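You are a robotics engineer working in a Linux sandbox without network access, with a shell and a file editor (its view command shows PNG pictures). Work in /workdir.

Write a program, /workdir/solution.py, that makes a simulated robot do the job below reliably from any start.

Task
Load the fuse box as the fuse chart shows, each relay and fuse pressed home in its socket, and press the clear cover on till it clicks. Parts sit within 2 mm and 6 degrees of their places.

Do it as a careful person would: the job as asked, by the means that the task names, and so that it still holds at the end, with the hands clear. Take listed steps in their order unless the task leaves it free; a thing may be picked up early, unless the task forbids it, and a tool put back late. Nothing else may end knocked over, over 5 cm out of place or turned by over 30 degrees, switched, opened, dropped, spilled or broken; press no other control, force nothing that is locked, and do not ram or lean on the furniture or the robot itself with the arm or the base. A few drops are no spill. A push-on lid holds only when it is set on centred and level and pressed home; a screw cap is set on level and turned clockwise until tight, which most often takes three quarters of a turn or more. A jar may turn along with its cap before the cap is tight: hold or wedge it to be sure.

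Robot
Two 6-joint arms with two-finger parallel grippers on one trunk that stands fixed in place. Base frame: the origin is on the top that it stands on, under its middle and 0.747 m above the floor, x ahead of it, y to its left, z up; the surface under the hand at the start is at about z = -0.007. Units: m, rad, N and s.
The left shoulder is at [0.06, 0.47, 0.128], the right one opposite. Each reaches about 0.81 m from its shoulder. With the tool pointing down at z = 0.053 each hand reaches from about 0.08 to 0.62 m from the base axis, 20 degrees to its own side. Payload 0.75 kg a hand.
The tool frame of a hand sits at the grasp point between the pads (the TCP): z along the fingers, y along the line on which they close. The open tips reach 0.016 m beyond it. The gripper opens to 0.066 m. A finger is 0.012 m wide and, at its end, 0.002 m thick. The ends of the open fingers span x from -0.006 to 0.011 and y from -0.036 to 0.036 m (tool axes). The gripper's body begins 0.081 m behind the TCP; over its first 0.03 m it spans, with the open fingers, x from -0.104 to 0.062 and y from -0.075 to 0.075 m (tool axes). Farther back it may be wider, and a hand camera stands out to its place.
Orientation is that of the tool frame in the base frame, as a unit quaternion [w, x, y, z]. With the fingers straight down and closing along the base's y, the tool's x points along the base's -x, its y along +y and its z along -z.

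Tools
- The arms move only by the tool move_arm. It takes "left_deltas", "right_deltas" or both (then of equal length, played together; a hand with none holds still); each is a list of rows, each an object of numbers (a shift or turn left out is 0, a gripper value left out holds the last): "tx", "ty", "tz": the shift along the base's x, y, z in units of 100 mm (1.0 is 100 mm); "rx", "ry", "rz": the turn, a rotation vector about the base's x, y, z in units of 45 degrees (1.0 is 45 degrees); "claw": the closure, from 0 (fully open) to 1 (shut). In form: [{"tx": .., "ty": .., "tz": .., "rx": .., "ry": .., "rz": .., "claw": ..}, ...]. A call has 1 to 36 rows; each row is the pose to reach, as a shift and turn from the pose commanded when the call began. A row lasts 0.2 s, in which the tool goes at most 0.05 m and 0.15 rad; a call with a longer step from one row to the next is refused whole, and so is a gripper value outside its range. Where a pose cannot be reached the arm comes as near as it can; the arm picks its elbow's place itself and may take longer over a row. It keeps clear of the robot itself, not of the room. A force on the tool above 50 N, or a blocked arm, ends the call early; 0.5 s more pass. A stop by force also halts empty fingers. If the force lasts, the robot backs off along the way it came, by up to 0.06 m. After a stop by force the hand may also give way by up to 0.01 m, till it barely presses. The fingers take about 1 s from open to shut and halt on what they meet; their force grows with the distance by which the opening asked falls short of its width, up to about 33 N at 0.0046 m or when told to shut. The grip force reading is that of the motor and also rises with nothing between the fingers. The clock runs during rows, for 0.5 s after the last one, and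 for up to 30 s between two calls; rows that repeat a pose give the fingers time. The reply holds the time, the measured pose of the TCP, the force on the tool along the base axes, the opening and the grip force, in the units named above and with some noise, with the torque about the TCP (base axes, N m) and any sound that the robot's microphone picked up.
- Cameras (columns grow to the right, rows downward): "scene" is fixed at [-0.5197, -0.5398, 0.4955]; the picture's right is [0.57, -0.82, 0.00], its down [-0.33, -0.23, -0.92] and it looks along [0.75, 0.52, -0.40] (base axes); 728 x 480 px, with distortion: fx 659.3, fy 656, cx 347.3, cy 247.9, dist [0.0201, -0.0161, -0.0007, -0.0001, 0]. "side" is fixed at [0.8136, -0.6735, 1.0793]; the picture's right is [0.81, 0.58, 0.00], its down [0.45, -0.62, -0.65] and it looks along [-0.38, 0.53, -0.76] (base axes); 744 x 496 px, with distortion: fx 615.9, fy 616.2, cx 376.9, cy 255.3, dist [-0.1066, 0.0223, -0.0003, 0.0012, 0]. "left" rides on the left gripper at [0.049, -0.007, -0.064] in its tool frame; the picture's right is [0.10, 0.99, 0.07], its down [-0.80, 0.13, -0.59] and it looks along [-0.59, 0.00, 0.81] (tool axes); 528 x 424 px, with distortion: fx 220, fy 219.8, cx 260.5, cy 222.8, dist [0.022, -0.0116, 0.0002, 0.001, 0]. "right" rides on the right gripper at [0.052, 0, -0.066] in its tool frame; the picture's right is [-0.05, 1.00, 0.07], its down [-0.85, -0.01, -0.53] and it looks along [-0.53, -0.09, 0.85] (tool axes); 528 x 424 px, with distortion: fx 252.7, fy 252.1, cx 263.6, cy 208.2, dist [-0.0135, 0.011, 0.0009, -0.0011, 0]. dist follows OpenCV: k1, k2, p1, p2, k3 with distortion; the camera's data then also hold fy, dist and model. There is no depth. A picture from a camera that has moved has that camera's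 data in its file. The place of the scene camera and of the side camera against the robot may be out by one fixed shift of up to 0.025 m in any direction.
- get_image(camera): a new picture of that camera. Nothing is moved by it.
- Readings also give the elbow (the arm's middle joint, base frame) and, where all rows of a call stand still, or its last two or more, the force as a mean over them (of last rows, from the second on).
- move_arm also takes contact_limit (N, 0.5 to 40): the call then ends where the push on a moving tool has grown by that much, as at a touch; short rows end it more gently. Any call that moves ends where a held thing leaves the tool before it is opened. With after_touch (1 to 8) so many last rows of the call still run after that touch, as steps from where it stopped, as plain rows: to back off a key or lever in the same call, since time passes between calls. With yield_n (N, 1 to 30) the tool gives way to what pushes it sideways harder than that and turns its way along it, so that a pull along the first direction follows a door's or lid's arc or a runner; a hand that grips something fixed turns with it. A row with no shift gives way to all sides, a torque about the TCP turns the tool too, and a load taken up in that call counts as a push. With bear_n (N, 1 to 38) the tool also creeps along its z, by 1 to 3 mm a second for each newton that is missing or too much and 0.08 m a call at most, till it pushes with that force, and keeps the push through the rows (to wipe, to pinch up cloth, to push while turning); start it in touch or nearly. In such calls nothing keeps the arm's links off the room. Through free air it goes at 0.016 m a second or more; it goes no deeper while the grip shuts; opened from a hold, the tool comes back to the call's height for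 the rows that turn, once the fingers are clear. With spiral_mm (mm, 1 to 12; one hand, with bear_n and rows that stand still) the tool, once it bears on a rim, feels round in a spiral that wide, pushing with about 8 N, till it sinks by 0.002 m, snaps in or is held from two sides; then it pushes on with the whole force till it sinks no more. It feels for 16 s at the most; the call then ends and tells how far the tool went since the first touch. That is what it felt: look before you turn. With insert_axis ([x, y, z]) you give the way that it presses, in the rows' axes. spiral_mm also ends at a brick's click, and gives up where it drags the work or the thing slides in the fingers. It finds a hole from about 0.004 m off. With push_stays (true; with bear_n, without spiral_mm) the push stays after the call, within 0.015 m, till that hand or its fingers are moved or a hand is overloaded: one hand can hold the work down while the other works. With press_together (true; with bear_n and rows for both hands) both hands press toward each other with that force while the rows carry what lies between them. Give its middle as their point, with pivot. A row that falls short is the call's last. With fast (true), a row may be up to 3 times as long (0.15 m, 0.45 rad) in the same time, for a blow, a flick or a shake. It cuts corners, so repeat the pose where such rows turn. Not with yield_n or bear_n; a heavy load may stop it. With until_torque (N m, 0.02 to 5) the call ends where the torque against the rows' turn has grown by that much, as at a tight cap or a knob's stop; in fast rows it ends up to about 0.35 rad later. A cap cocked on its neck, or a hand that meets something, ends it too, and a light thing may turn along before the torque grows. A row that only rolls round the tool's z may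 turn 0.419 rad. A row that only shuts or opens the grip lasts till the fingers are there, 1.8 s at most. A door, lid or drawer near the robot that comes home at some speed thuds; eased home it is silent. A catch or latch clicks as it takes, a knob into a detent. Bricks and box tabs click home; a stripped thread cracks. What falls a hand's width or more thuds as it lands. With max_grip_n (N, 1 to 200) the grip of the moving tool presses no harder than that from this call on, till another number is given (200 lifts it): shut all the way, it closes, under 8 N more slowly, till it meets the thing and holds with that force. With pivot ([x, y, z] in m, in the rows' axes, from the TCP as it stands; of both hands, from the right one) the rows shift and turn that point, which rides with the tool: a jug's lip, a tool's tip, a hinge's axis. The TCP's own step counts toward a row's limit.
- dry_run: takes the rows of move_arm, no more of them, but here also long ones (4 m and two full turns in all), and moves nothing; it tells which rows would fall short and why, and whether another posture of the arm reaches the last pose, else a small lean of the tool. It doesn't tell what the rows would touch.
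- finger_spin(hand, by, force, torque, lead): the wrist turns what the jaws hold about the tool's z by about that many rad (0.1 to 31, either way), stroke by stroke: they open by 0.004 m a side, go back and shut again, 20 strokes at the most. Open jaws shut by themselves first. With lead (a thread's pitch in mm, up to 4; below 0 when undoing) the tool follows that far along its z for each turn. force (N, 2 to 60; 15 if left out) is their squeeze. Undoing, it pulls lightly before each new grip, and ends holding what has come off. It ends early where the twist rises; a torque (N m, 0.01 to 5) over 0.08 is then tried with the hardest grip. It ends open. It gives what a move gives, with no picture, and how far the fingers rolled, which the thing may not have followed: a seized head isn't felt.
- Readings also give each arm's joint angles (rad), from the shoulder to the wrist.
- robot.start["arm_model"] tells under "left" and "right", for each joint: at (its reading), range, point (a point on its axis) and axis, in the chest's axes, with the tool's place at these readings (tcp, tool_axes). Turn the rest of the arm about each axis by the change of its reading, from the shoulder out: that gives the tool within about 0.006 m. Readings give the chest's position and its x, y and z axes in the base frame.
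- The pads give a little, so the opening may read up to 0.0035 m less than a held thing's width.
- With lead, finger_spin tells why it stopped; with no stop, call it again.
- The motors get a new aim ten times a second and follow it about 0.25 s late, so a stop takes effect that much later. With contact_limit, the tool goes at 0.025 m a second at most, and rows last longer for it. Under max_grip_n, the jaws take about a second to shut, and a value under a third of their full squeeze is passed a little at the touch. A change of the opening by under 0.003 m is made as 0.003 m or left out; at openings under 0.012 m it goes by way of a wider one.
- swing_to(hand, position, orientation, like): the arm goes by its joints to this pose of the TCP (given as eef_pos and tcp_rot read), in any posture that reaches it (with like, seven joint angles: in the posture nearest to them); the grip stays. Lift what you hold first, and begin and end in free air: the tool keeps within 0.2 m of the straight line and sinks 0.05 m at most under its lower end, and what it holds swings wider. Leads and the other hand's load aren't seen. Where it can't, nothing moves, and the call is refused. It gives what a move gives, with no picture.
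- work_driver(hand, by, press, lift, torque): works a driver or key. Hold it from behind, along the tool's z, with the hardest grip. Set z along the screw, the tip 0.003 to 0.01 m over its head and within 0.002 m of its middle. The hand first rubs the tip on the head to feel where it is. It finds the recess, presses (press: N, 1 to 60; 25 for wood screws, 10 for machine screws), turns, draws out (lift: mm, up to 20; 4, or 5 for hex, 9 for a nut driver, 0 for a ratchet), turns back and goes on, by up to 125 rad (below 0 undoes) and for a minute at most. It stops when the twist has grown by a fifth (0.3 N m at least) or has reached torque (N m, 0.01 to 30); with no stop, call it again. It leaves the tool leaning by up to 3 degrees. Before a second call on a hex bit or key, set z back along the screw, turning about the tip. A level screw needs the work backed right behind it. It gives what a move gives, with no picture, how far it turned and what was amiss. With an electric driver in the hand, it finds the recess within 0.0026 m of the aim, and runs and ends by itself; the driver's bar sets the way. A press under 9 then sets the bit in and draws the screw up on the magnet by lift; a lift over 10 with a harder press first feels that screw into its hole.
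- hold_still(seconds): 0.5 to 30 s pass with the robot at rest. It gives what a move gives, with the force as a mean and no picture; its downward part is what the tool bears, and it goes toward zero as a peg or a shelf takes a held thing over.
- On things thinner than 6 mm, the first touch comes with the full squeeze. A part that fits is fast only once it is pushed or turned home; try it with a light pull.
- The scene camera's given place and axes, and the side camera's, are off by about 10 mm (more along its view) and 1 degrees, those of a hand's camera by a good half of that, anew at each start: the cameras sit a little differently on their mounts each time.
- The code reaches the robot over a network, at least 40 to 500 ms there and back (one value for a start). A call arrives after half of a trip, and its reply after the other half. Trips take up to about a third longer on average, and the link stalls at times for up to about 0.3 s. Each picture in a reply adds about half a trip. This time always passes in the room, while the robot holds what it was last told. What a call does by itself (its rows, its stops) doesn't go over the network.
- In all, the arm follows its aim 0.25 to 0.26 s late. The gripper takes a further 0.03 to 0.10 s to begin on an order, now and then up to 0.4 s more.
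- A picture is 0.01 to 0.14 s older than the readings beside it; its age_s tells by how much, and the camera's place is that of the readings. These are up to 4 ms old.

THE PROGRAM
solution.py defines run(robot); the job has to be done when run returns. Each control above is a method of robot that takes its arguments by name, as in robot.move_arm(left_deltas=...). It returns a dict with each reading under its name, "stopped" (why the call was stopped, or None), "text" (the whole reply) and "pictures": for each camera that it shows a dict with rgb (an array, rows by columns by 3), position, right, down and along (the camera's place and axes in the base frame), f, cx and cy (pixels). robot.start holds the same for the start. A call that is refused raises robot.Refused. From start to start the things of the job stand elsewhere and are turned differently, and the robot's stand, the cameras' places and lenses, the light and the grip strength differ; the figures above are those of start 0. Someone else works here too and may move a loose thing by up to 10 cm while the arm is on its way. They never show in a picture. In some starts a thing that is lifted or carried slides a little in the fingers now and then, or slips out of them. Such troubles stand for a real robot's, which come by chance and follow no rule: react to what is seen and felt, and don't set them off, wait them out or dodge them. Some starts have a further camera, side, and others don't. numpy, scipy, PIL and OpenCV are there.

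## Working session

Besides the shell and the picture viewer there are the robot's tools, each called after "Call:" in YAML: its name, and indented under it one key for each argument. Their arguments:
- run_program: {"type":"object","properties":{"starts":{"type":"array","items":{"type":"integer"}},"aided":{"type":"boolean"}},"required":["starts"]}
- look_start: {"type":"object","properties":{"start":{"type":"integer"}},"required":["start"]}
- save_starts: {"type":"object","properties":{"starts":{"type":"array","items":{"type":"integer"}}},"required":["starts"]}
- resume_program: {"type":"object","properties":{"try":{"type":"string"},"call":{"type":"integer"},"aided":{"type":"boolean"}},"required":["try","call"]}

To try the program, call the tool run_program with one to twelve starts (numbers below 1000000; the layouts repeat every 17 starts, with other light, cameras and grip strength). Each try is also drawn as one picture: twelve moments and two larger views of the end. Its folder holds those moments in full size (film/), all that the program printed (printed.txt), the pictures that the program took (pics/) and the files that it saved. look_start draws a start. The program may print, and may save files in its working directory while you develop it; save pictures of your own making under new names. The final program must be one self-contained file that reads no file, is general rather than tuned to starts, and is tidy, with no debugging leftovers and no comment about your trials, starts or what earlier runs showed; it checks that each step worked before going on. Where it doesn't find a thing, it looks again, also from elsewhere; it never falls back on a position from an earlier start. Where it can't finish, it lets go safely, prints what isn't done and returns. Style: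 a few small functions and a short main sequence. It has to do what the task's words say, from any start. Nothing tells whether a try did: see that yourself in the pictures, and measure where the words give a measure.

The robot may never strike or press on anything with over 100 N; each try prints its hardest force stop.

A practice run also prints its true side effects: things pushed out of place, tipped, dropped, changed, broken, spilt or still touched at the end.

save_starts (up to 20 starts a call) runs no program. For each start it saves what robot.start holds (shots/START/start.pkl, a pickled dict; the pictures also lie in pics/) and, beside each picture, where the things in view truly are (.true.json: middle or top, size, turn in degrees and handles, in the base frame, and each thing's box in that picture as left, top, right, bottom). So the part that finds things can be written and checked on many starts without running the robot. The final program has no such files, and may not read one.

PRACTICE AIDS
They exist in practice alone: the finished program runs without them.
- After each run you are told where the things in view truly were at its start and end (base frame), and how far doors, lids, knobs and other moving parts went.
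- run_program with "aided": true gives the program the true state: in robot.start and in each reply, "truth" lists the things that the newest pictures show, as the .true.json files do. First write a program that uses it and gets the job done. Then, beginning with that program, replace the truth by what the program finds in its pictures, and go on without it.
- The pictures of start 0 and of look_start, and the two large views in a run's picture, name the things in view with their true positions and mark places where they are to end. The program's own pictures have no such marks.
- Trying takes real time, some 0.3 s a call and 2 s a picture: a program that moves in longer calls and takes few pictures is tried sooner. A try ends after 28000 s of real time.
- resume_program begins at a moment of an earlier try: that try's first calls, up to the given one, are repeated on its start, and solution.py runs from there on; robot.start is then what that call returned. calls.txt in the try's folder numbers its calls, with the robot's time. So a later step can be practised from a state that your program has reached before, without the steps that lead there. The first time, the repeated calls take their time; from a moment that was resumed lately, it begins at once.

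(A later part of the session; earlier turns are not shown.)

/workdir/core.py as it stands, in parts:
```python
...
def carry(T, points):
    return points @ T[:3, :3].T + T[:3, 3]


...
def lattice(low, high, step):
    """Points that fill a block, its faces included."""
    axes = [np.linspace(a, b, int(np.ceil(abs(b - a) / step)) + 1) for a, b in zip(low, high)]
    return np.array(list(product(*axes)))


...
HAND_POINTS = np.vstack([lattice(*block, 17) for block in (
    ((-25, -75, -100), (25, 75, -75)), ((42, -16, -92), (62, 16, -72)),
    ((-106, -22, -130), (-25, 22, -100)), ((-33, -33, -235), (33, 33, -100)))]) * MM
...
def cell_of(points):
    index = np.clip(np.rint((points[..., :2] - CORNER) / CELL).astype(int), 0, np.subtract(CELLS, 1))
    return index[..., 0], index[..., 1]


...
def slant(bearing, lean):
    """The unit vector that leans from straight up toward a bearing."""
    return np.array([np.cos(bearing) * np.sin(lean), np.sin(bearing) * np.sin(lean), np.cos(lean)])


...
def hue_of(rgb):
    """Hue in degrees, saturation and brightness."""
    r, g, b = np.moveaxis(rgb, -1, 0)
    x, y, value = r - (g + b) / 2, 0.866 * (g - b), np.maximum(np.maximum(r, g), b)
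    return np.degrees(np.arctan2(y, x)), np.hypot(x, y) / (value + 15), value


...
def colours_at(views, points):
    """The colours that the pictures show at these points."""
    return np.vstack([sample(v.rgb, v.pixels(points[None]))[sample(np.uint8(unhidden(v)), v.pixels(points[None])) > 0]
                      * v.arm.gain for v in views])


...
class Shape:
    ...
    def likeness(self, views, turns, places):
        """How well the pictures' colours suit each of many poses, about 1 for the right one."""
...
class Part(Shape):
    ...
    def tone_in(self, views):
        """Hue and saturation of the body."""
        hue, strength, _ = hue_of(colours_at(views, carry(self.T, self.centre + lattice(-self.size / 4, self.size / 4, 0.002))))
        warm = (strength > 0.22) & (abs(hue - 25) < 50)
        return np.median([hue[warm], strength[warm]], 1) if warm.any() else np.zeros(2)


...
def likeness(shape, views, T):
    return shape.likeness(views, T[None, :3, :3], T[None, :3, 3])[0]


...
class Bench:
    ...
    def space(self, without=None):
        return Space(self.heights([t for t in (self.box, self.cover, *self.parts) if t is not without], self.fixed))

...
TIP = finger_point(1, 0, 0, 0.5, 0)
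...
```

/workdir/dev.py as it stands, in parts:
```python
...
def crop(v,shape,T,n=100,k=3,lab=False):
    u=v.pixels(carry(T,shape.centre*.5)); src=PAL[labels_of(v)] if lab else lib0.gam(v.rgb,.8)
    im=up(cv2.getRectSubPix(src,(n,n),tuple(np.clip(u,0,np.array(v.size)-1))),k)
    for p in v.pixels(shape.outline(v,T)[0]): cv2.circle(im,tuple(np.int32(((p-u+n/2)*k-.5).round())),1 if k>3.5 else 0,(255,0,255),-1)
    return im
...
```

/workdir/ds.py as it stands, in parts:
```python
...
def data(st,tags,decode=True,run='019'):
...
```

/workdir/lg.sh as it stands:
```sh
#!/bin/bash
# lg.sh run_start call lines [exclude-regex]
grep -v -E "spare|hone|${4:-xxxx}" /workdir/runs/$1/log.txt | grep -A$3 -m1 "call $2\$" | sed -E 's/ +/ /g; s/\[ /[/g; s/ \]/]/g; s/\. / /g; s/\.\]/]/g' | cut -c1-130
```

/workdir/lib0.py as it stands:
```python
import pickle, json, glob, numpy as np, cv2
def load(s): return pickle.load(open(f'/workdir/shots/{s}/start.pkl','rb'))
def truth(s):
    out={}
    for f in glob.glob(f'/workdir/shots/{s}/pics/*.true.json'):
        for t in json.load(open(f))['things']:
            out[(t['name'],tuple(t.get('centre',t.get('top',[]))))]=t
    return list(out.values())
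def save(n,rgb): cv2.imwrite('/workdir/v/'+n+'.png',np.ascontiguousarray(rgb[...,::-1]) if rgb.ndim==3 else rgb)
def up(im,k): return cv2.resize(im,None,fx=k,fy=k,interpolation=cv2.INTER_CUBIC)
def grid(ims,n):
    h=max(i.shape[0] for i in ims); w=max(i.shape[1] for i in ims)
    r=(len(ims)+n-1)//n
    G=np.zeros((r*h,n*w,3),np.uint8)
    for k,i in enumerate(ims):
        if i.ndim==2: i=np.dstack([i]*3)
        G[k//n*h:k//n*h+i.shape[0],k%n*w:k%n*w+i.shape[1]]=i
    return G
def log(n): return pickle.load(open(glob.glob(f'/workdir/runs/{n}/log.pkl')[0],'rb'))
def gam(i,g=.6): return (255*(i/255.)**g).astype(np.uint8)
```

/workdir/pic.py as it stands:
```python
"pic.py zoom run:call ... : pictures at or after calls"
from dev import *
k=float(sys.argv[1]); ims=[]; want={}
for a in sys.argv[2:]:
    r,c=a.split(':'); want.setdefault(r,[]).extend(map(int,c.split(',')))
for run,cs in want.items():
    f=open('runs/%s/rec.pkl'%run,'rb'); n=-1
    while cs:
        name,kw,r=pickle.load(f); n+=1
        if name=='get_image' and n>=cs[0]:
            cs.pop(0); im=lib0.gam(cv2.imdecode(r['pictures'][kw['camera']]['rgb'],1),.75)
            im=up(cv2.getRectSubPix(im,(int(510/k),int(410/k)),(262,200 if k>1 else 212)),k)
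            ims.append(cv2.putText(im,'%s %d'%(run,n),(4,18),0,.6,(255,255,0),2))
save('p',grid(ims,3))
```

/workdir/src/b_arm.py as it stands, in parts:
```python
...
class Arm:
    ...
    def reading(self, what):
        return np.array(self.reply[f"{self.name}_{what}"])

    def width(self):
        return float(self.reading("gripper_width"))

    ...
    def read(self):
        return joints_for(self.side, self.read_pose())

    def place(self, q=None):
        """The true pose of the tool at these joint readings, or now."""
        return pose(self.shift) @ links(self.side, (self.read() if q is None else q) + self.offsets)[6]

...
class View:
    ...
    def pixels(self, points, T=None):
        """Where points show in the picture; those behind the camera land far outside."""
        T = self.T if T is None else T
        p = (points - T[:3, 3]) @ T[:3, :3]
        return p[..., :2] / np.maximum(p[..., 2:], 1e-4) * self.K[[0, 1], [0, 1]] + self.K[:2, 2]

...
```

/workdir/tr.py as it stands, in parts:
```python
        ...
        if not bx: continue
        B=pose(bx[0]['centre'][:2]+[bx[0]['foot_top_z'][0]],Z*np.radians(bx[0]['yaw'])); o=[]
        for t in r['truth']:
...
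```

```bash
cd /workdir && cat > a.py <<'EOF'
from ds import *
ims=[]
for st in (0,7,10,12,14,16):
    R={}; k=0
    for e in data(st,('hold','hover','examine')):
        p=e['thing']
        if not isinstance(p,Part) or e['true'] is None or p.colour!='green' or norm(e['true']-carry(e['T'],e['c']))>.005: continue
        for v in e['views']:
            c=colours_at([v],carry(e['T'],p.centre+lattice(-p.size/4,p.size/4,.002)))
            ring=carry(e['T'],p.centre)+np.array([slant(a,1.57)*.03 for a in np.arange(0,6.2,.2)]); ring[:,2]=e['bench'].table
            t=colours_at([v],ring)
            if len(c)>5 and len(t)>5:
                R.setdefault((p.kind,e['tag'],v.arm.name),[]).append(np.r_[hue_of(np.median(c,0)),hue_of(np.median(t,0)),hue_of(v.arm.table),likeness(p,[v],e['T'])])
                if len(R[p.kind,e['tag'],v.arm.name])==1 and e['tag']!='hold' and k<4: k+=1; ims.append(cv2.putText(up(cv2.getRectSubPix(v.rgb,(110,110),tuple(v.pixels(carry(e['T'],p.centre)))),1.7),'%d %s'%(st,e['tag']),(2,14),0,.5,(255,255,255)))
    for k,v in R.items():
        if k[1]!='hold': m=np.median(v,0); print(st,*k,'part %.0f %.2f %.0f | near %.0f %.2f %.0f | table %.0f %.2f %.0f | %.2f'%tuple(m))
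save('p',grid(ims,8))
EOF
export OMP_NUM_THREADS=1; python a.py
```

```text
0 large examine left part 143 0.70 187 | near 171 0.26 125 | table 168 0.25 125 | 0.99
0 large hover left part 138 0.61 131 | near 159 0.33 107 | table 168 0.25 125 | 0.47
0 small examine right part 142 0.65 182 | near 171 0.26 133 | table 169 0.26 128 | 0.82
0 small hover right part 142 0.66 146 | near 169 0.28 111 | table 169 0.26 128 | 0.66
0 small examine left part 137 0.49 202 | near 169 0.23 137 | table 168 0.25 125 | 0.99
0 small hover left part 136 0.60 86 | near 166 0.22 117 | table 168 0.25 125 | -0.26
10 large examine left part 141 0.64 199 | near 47 0.08 252 | table 164 0.29 128 | 0.85
10 large hover left part 140 0.65 142 | near 78 0.11 159 | table 164 0.29 128 | 0.48
10 large examine right part 145 0.71 187 | near 167 0.30 126 | table 167 0.29 130 | 0.84
10 large hover right part 144 0.67 158 | near 170 0.32 119 | table 167 0.29 130 | 0.97
10 small examine right part 144 0.64 156 | near 167 0.31 111 | table 167 0.29 130 | 0.93
10 small hover right part 132 0.40 101 | near 169 0.38 74 | table 167 0.29 130 | -0.66
12 large examine left part 140 0.59 163 | near 50 0.08 221 | table 165 0.29 154 | 0.36
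12 large hover left part 142 0.56 188 | near 45 0.07 212 | table 165 0.29 154 | 0.11
14 large examine right part 139 0.68 206 | near 143 0.25 166 | table 142 0.24 161 | 0.93
14 large hover right part 135 0.54 153 | near 140 0.27 139 | table 142 0.24 161 | 0.01
14 small examine right part 138 0.65 214 | near 143 0.25 180 | table 142 0.24 161 | 0.93
14 small hover right part 133 0.66 66 | near 135 0.27 131 | table 142 0.24 161 | -0.27
14 small examine left part 137 0.70 192 | near 139 0.31 143 | table 142 0.29 159 | 0.78
14 small hover left part 124 0.60 59 | near 135 0.30 120 | table 142 0.29 159 | -0.24
16 large examine left part 139 0.60 211 | near 174 0.35 142 | table 173 0.34 137 | 0.81
16 large hover left part 135 0.54 116 | near 160 0.32 115 | table 173 0.34 137 | -0.14
16 small examine right part 141 0.66 182 | near 174 0.34 140 | table 174 0.32 137 | 0.92
16 small hover right part 128 0.53 87 | near 170 0.34 108 | table 174 0.32 137 | -0.42
```

View /workdir/v/p.png

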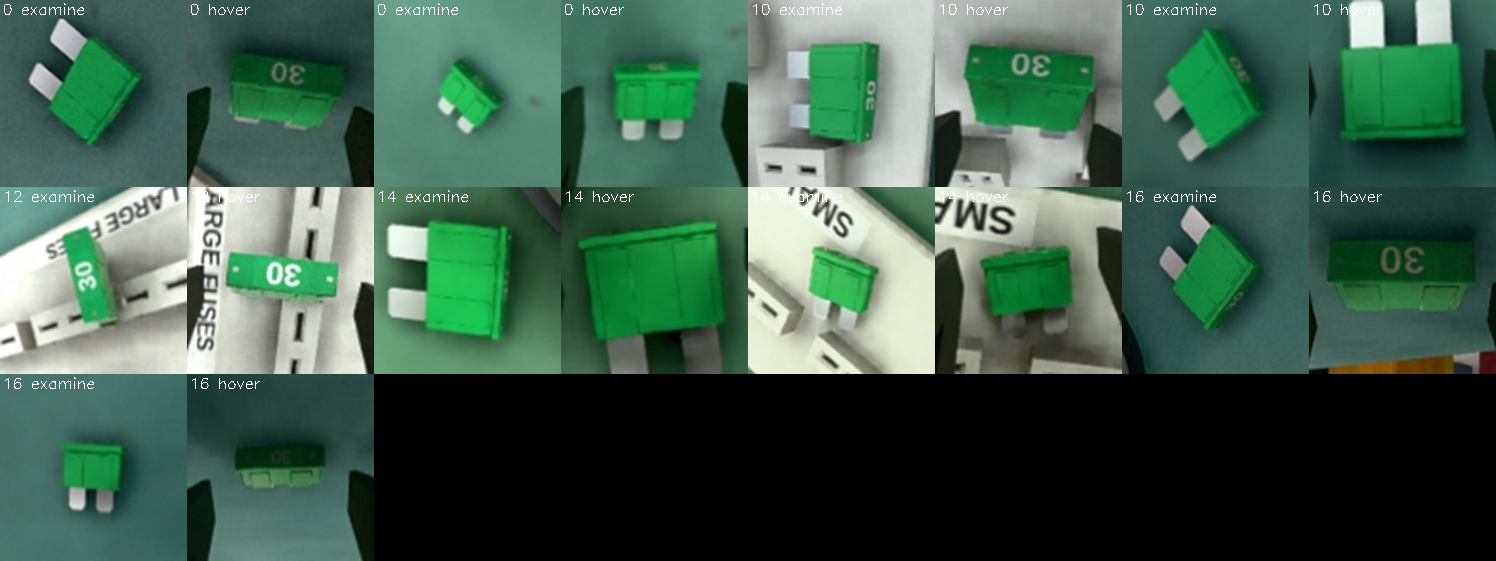

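```bash
cd /workdir && cat > a.py <<'EOF'
from ds import *
ims=[]
for st in (0,7,10,12,14,16):
    R={}; n=0; E=[]
    for e in data(st,('examine',)):
        p=e['thing']
        if not isinstance(p,Part): continue
        n+=1; T=e['T']
        if e['true'] is not None:
            t=e['t']; d=e['true']-carry(T,e['c']); a=np.degrees(np.arccos(slant(np.radians(t['yaw']-90),np.radians(t['tilt']))@T[:3,2]))
        if e['true'] is None or norm(d)>.006 or a>12:
            print(st,e['n'],p.name,None if e['true'] is None else ((d*1e3).round(),round(a),t['tilt'],t['foot_top_z']))
            ims+=[cv2.putText(crop(v,p,T,90,2),'%d %d'%(st,e['n']),(2,14),0,.5,(255,0,0)) for v in e['views'][:2]]
        else:
            if t['tilt']==90 and t['foot_top_z'][1]-t['foot_top_z'][0]<p.size[1]+.0015: E.append([np.degrees(np.arccos(abs(T[2,1]))),d[2]*1e3])
            else: print('   leaning',p.name,t['tilt'],t['foot_top_z'],np.degrees(np.arccos(abs(T[2,1]))).round())
            if p.colour in TONES: p.T=T; R.setdefault(p.name,[]).append(p.tone_in(e['views']))
    print(st,n,'tilt err',np.percentile(np.array(E)[:,0],[50,90,100]).round(1),'dz',np.percentile(np.array(E)[:,1],[5,50,95]).round(1),'; '.join('%s %.0f-%.0f %.2f-%.2f'%(k[:-5],*np.array([np.min(v,0),np.max(v,0)]).T.ravel()) for k,v in R.items()))
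save('p',grid(ims,8))
EOF
export OMP_NUM_THREADS=1; python a.py
```

```text
0 538 red small fuse None
0 557 red small fuse None
0 618 green small fuse None
0 36 tilt err [1.5 4.2 7.3] dz [-1.1 -0.   1.4] orange large 24-24 0.73-0.73; yellow large 49-49 0.73-0.78; red large 2-2 0.75-0.83; tan small 36-37 0.41-0.44
   leaning black power relay 116 [0.0, 0.035] 25.0
7 29 tilt err [0.9 1.9 2.2] dz [-0.8 -0.2  0.3] orange large 49-50 0.61-0.75
10 1548 green large fuse (array([ -3., -15.,   4.]), 153, 90, [0.008, 0.017])
10 67 tilt err [1.6 4.4 6.2] dz [-0.6 -0.1  0.5] orange large 21-22 0.66-0.71; yellow large 48-49 0.73-0.79; red large -2--1 0.69-0.79; red small 2-2 0.83-0.83
12 377 grey micro relay None
   leaning yellow large fuse 53 [0.005, 0.032] 37.0
   leaning green large fuse 17 [0.007, 0.042] 73.0
12 724 green large fuse (array([ -4., -13.,   4.]), 41, 83, [0.026, 0.047])
12 12 tilt err [1.8 2.8 4. ] dz [-0.1  0.6  1.5] orange large 28-28 0.66-0.66; yellow large 52-52 0.81-0.81
   leaning black power relay 101 [-0.01, 0.03] 24.0
14 1264 red small fuse None
14 1288 red small fuse None
14 1307 red small fuse None
14 1331 red small fuse None
14 1356 red small fuse None
14 1381 red small fuse None
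14 1405 red small fuse None
14 1427 red small fuse None
14 1451 red small fuse None
14 1475 red small fuse None
14 1500 red small fuse None
14 1522 red small fuse None
14 65 tilt err [ 1.5  3.1 10.6] dz [-1.5 -0.5  0.3] orange large 18-19 0.64-0.67; yellow large 46-48 0.67-0.80; red large -2--1 0.73-0.80
16 582 green small fuse None
16 899 yellow small fuse None
16 946 yellow small fuse (array([-0., -0., -2.]), 179, 90, [0.025, 0.03])
16 967 red small fuse None
16 988 red small fuse None
16 32 tilt err [1.5 3.3 3.9] dz [-2.1 -1.1  0.4] orange large 20-21 0.66-0.68; yellow large 46-47 0.60-0.67; red large -0--0 0.77-0.77; red small -0--0 0.81-0.83; tan small 35-35 0.43-0.43; yellow small 48-49 0.72-0.78
```

View /workdir/v/p.png

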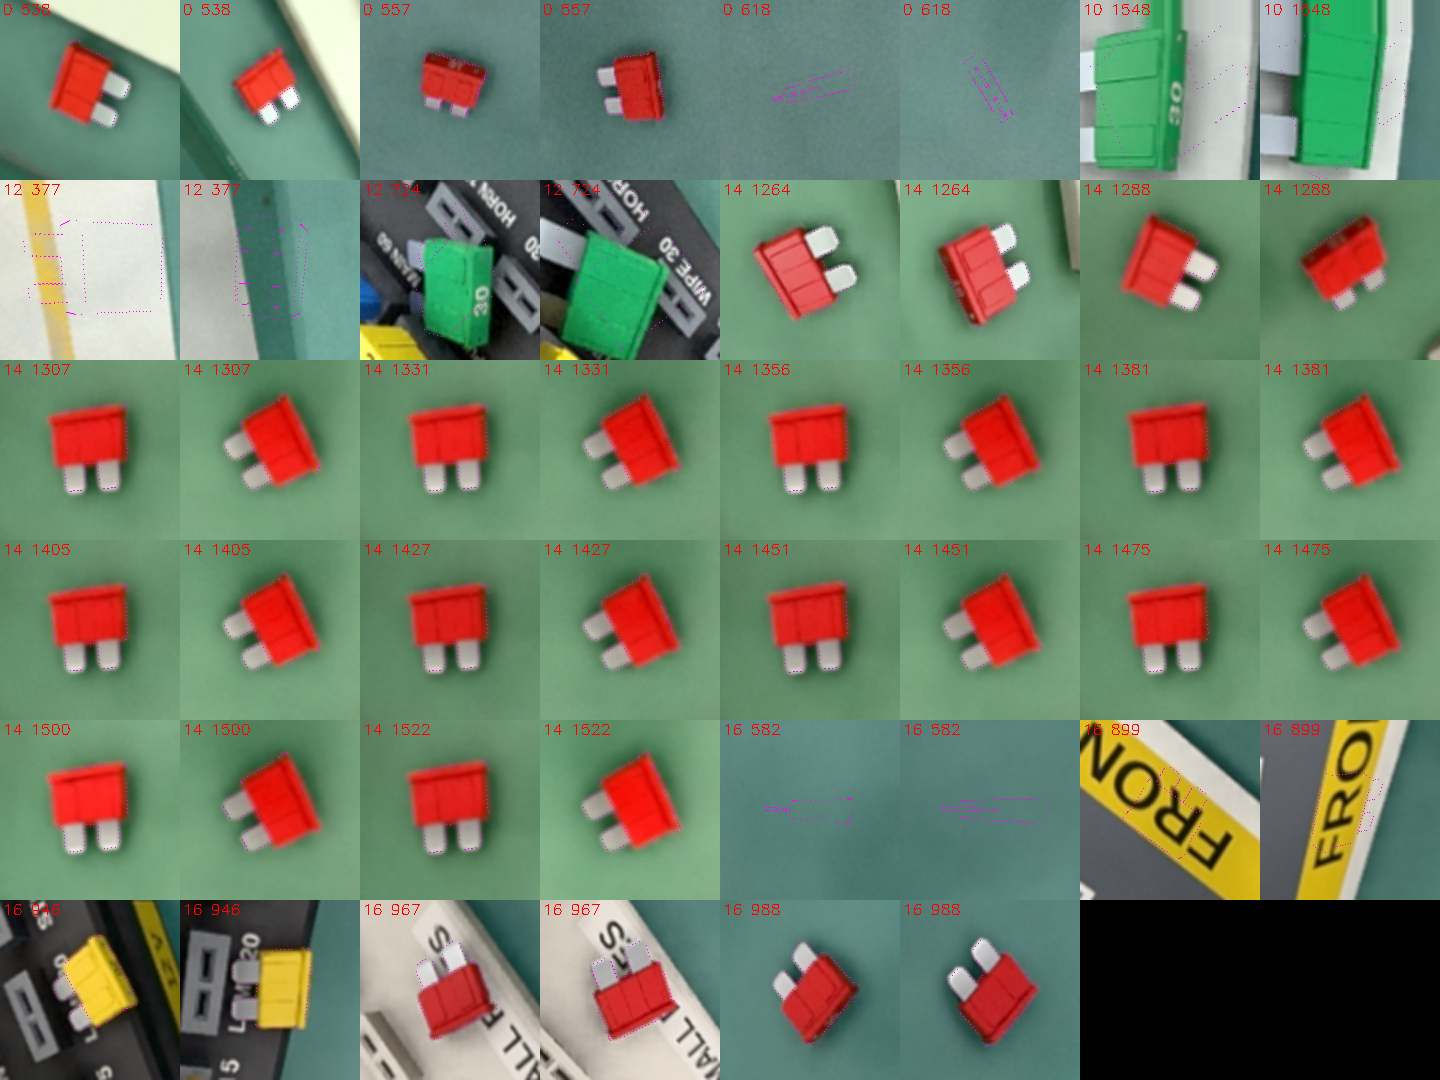

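```bash
cd /workdir && grep -B8 "did not sit" runs/019_start7/log.txt | grep -E "call|examine|width|grip" | sed -E 's/ +/ /g' | head -44 | cut -c1-100; grep -B12 "did not sit" runs/019_start1[02]/log.txt | grep -E "call|width|down" | cut -c10-100 | head -24; python - <<'EOF'
import glob,cv2,re
from lib0 import save,grid
ims=[]
for run in ('019_start7','019_start10','019_start12'):
    L=open('runs/%s/log.txt'%run).read(); cs=[(int(m[1]),m.start()) for m in re.finditer(r'call (\d+)',L)]; k=0
    for (c,i),(c2,j) in zip(cs,cs[1:]):
        if 'did not sit' in L[i:j]:
            k+=1
            if (run,k) in [('019_start7',x) for x in (1,2,6,7,8,11)]+[('019_start10',x) for x in (1,2,4)]+[('019_start12',x) for x in (1,3)]:
                fs=[f for f in sorted(glob.glob('runs/%s/snaps/*.jpg'%run)) if c<int(f.split('/')[-1][:4])<=c2]
                ims+=[cv2.resize(cv2.imread(f)[...,::-1],(170,170),interpolation=cv2.INTER_AREA) for f in fs[:2]+fs[-1:]]
save('p',grid(ims,9))
EOF
```

```text
 grip right axis 0 cost 0.9 1.15 lean 26.57 B 11.0
 width -28.54 24.2
 width -28.54 24.4
 width -28.54 23.7
 width -28.54 24.5
 width -28.54 24.2
 width -6.97 30.6
 width -10.97 30.5
 width 9.53 31.1
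 width -18.67 24.1
 width -10.77 31.0
 width -5.77 31.0
start10/log.txt-green large fuse 2118.3 call 1526
start10/log.txt-  down [ 1.  -0.4  9.4] [-3.   8.2 35.9]
start10/log.txt-  width -28.91 23.2
start10/log.txt-  down [ 1.9 -1.6  2.4] [ 5.1 -3.5  8.8]
start10/log.txt-  width -4.31 31.5
start10/log.txt-  down [ 2.  -0.8  3. ] [-1.4  3.3  5.7]
start10/log.txt-  width -18.91 25.2
start10/log.txt-  down [ 2.4 -0.3  3.5] [-2.9  2.3 11.8]
start10/log.txt-  width -18.91 24.6
start12/log.txt-  down [0.6 1.  4.9] [-2.3 -2.7 16.3]
start12/log.txt-  width -7.21 21.0
start12/log.txt-  down [2.5 0.2 5.4] [-6.7 -4.9 14.9]
start12/log.txt-  width -7.21 21.1
start12/log.txt-  down [5.1 2.4 6.7] [3.3 0.4 2.3]
start12/log.txt-  width -19.01 16.2
start12/log.txt-  down [4.5 2.4 6.1] [4.3 3.3 0.2]
start12/log.txt-  width -19.01 16.2
start12/log.txt-  down [3.4 1.1 3.2] [5.  0.5 1.7]
start12/log.txt-  width -7.51 21.1
```

View /workdir/v/p.png

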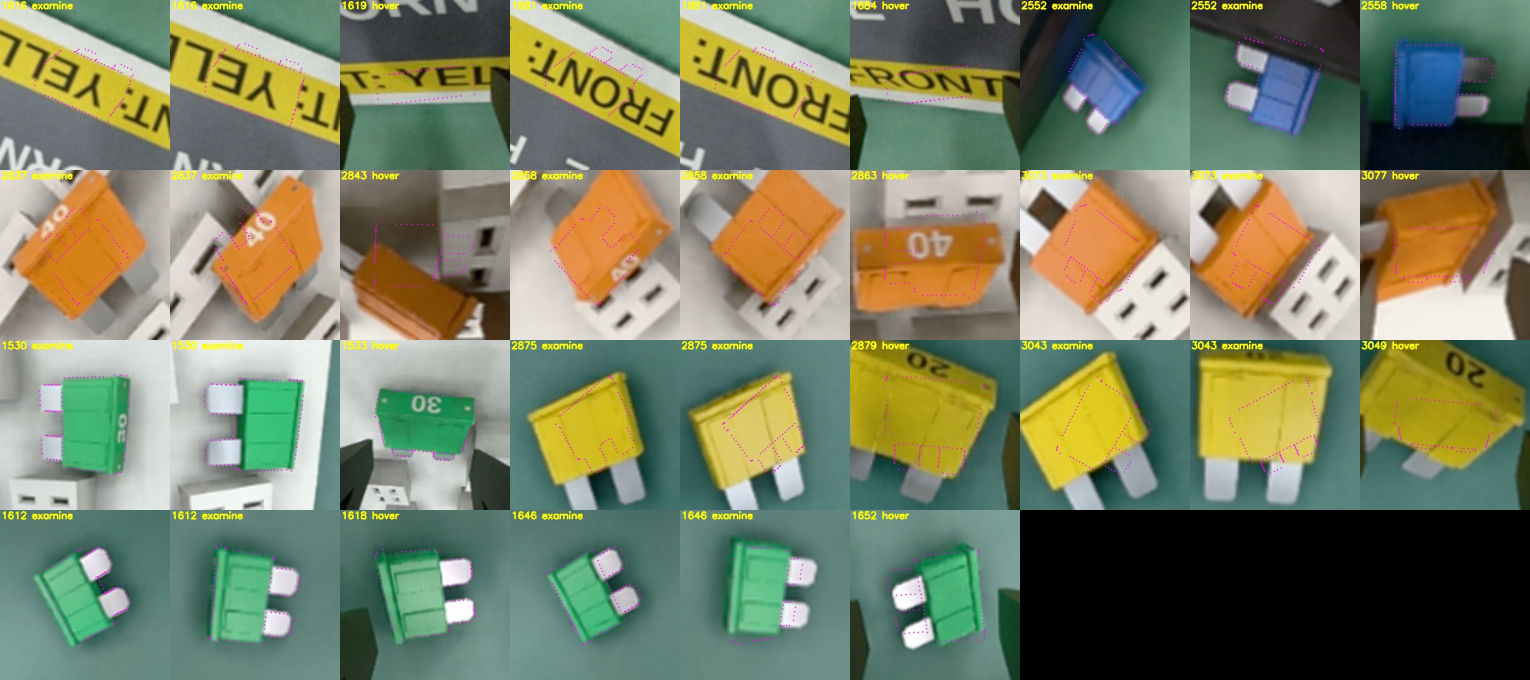

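```bash
cd /workdir && ./lg.sh 019_start14 769 12; grep -B4 STOP runs/019_start10/log.txt | cut -c1-150 | sed -E 's/ +/ /g' | head -8;  grep -B3 STOP runs/019_start12/log.txt | cut -c1-170 | sed -E 's/ +/ /g' | tail -n +5 | awk 'NR<10 || /force/' ; python pic.py 1 019_start14:766,771,773,775,779,783
```

```text
green large fuse 1178.1 call 769
 grip right axis 0 cost 2.82 -0.35 lean 30.13 B 11.0
 STOP stopped in row 3 (left hand): the force on the tool passed its limit at 55 N (the readings are from after the stop); the com
 TROUBLE the left arm stopped: stopped in row 3 (left hand): the force on the tool passed its limit at 55 N (the readings are from
green large fuse 1182.5 call 772
 grip right axis 0 cost 2.82 -0.35 lean 30.13 B 11.0
 examine 0.83 [0.2 -0.2 1.1] [0.2 99.9 -4.5] z 0.88
 grip right axis 0 cost 1.73 -0.35 lean 27.42 B 11.0
 hover 0.71 0.67 [0.7 -0.6 -0.7] [0 0.4 -2.2]
 down [0.9 1.8 1.6] [2.6 7.4 -3.4]
 width -1.41 25.7
 hold 0.6 [-0.4 0.1 -0.2] [-0.8 -0 0] | true [0 -1 1] tilt 90/92
 rest [127 -186.4 6.2]
 hone 1 [-0.1 0. 2.6]
 hone 2 [-0.2 0.2 2.4]
 hone 3 [-0.1 0.3 2.4]
 down [-0.1 0.3 2.4] [-29.4 -18.9 32.7]
 STOP stopped in row 1 (right hand): the force on the tool passed its limit at 68 N (the readings are from after the stop); the commanded pose is now
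--
 TROUBLE no free way for the right arm
cover 3888.8 call 2490
 rest [ 389. -251.1 74.5]
 STOP stopped in row 1 (right hand): the force on the tool passed its limit at 50 N (the readings are from after the stop); the commanded pose is now the measured one []
```

View /workdir/v/p.png

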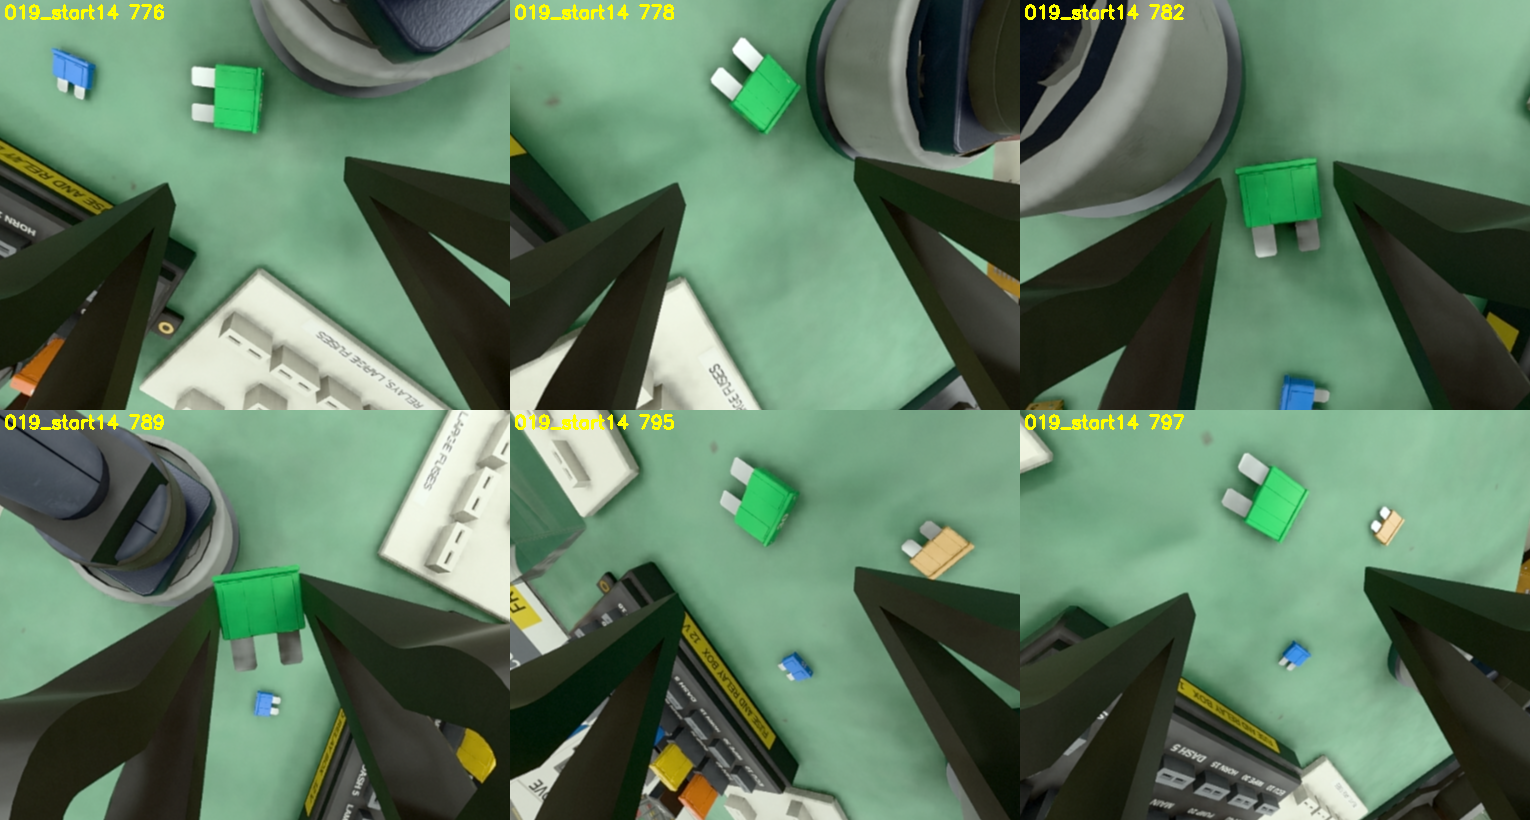

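```bash
cd /workdir && cat > rd.py <<'EOF'
"rd.py run hand a b: readings"
from dev import *
import glob
run,hand=sys.argv[1:3]; lo,hi=map(int,sys.argv[3:5])
cks=sorted(int(f.split('/s')[-1][:-4]) for f in glob.glob('runs/%s/s[0-9]*.pkl'%run)); ck=max([c for c in cks if c<=lo] or cks[:1])
b=pickle.load(open('runs/%s/s%d.pkl'%(run,ck),'rb')); arm=[a for a in b.arms if a.name==hand][0]; sp=b.space()
f=open('runs/%s/rec.pkl'%run,'rb'); n=-1
while n<hi:
    name,kw,r=pickle.load(f); n+=1
    if name=='start': n=kw.get('n',0)
    if n>=lo and isinstance(r,dict) and 'left_eef_pos' in r and (hand+'_deltas' in kw or kw.get('hand')==hand):
        arm.reply=r; T=arm.place(); H=carry(T,HAND_POINTS); g=H[:,2]-sp.maps[0][cell_of(H)]
        print(n,name[:4],len(kw.get(hand+'_deltas',[])),'tip',(carry(T,TIP)*1e3-Z*b.table*1e3).round(0),'lean %.0f'%np.degrees(np.arccos(-T[2,2])),'w %.0f'%(arm.width()*1e3),'F',arm.reading('contact_force').round(0),'M',arm.reading('wrist_torque').round(1),'gap %.0f'%(g.min()*1e3),(H[g.argmin()]*1e3).round(0),r.get('heard') or '',(r['stopped'] or '')[:60],*([arm.read().round(2)] if len(sys.argv)>5 else []))
EOF
python rd.py 019_start0 right 854 860; grep -n "green small" runs/019_start12/log.txt | head -4; python rd.py 019_start12 right 1648 1657 q; python rd.py 019_start12 left 1648 1657 q; python rd.py 019_start14 left 764 772; grep -B22 STOP runs/019_start10/log.txt | grep -E "call|grip"; python rd.py 019_start10 right 2524 2532;  python pic.py 1 019_start0:861,863 019_start12:1652
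```

```text
856 move 5 tip [ 280. -366.   57.] lean 35 w 16 F [ 4.  6. -1.] M [-0.1  0.1 -0.2] gap 68 [ 280. -292.  113.]  
857 move 7 tip [ 285. -365.   18.] lean 35 w 16 F [-7. -2. 40.] M [ 1.6 -0.6  0.2] gap 30 [ 283. -292.   74.]  
858 move 1 tip [ 286. -365.   18.] lean 35 w 29 F [-8. -4. 38.] M [ 1.5 -1.   0.3] gap 29 [ 283. -291.   73.]  
859 move 6 tip [ 277. -367.   56.] lean 35 w 30 F [-1. -1. -5.] M [ 0.1 -0.2  0. ] gap 67 [ 324. -276.  111.]  
842:green small fuse 2475.7 call 1603
858:  TROUBLE the green small fuse did not sit right in the fingers
859:green small fuse 2516.1 call 1624
874:  TROUBLE the green small fuse did not sit right in the fingers
1648 move 5 tip [ 494. -179.   15.] lean 34 w 26 F [3. 3. 4.] M [-0.1  0.2 -0. ] gap 45 [486. -64.  43.]   [ 0.79  1.02  0.72 -0.54  1.79 -2.65]
1649 move 3 tip [ 493. -178.   16.] lean 34 w 26 F [ 1.  0. -1.] M [-0.  0.  0.] gap 46 [485. -63.  44.]   [ 0.8   1.02  0.71 -0.54  1.8  -2.65]
1650 move 3 tip [ 493. -178.   16.] lean 34 w 26 F [14. 16. -3.] M [-0.1  0.1 -0. ] gap 47 [486. -63.  45.]   [ 0.79  1.02  0.71 -0.54  1.8  -2.65]
1651 move 3 tip [ 493. -178.   16.] lean 34 w 26 F [14. 15. -2.] M [-0.1  0.1 -0. ] gap 47 [485. -63.  45.]   [ 0.79  1.02  0.72 -0.54  1.8  -2.65]
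1653 move 4 tip [ 497. -181.   13.] lean 34 w 26 F [11. 14.  2.] M [0.1 0.2 0. ] gap 45 [487. -66.  43.]   [ 0.79  1.    0.76 -0.54  1.75 -2.64]
1654 move 3 tip [ 496. -181.   13.] lean 34 w 25 F [ 6.  9. 11.] M [ 0.1  0.2 -0. ] gap 45 [487. -66.  42.]   [ 0.79  1.    0.75 -0.54  1.76 -2.64]
1655 move 4 tip [ 499. -183.   13.] lean 34 w 26 F [5. 6. 4.] M [ 0.2 -0.   0. ] gap 45 [490. -69.  43.]   [ 0.78  1.    0.76 -0.54  1.75 -2.64]
1656 move 3 tip [ 498. -183.   13.] lean 34 w 25 F [3. 0. 2.] M [ 0.2 -0.2  0. ] gap 45 [489. -68.  42.]   [ 0.78  1.    0.76 -0.55  1.75 -2.64]
1657 move 1 tip [ 495. -183.   10.] lean 34 w 0 F [2. 2. 0.] M [ 0.1 -0.1 -0. ] gap 42 [486. -68.  40.]   [ 0.79  1.    0.77 -0.54  1.75 -2.65]
764 move 3 tip [256. -75.  65.] lean 45 w 30 F [-1.  6.  4.] M [0.2 0.1 0.1] gap 68 [ 96. -76.  57.]  
765 move 5 tip [255. -72.  59.] lean 45 w 30 F [  2. -12.   6.] M [ 0.  -0.1  0.1] gap 64 [ 101. -116.   53.]  
766 move 7 tip [255. -72.  52.] lean 45 w 30 F [ 1.  2. 16.] M [-0.1 -0.3 -0.2] gap 56 [ 101. -117.   45.] snap 
767 move 4 tip [255. -72.  52.] lean 46 w 30 F [-0. -6.  9.] M [-0.2  0.   0.1] gap 54 [ 101. -117.   43.]  
768 move 1 tip [253. -72.  45.] lean 45 w 35 F [0. 0. 4.] M [-0.1 -0.   0. ] gap 49 [  98. -116.   38.]  
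769 move 8 tip [252. -70.  78.] lean 44 w 35 F [ -0.  -3. -13.] M [-0.2 -0.  -0. ] gap 83 [  98. -115.   72.]  
770 move 5 tip [251. -66.  91.] lean 44 w 35 F [  0. -13. -15.] M [-0.2  0.  -0. ] gap 96 [  97. -112.   85.]  
771 move 24 tip [265. -53.  79.] lean 43 w 34 F [-2. 10. -0.] M [-0.1  0.  -0. ] gap 87 [ 201. -147.  108.]  stopped in row 3 (left hand): the force on the tool passed i
772 swin 0 tip [264. -54.  79.] lean 43 w 34 F [ 0. -8.  0.] M [0.1 0.  0. ] gap 87 [ 199. -148.  108.]  
blue small fuse 3547.9 call 2516
  grip right axis 0 cost 1.03 1.06 lean 49.94 B 11.0
  grip right axis 0 cost -0.8 0.31 lean 41.77 A 11.0
2524 move 24 tip [ 276. -281.   49.] lean 42 w 30 F [1. 0. 3.] M [-0.1 -0.  -0. ] gap 53 [ 119. -302.   60.]  
2525 move 10 tip [ 274. -281.    7.] lean 41 w 30 F [2. 1. 3.] M [-0.1 -0.1 -0. ] gap 11 [ 117. -303.   19.]  
2526 move 3 tip [ 274. -282.    6.] lean 42 w 30 F [ 1. -5.  2.] M [0.  0.1 0.2] gap 10 [ 117. -303.   18.]  
2528 move 3 tip [ 274. -281.    5.] lean 42 w 31 F [-14. -11.  21.] M [-0.5  0.1 -0.2] gap 7 [ 116. -301.   14.]  
2529 move 3 tip [ 274. -282.    6.] lean 43 w 31 F [-21. -13.  26.] M [-0.7 -0.4 -0.6] gap 7 [ 116. -300.   14.]  
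2530 move 3 tip [ 274. -281.    5.] lean 42 w 31 F [-28. -15.  34.] M [-0.8 -0.2 -0.8] gap 7 [ 116. -301.   14.]  
2531 move 3 tip [ 274. -281.    5.] lean 42 w 31 F [-29. -19.  33.] M [-0.9 -0.3 -0.7] gap 7 [ 116. -300.   14.]  
2532 move 1 tip [ 274. -283.    6.] lean 43 w 29 F [ 1.  1. -1.] M [-0.  -0.2 -0. ] gap 7 [ 117. -303.   14.]  stopped in row 1 (right hand): the force on the tool passed 
```

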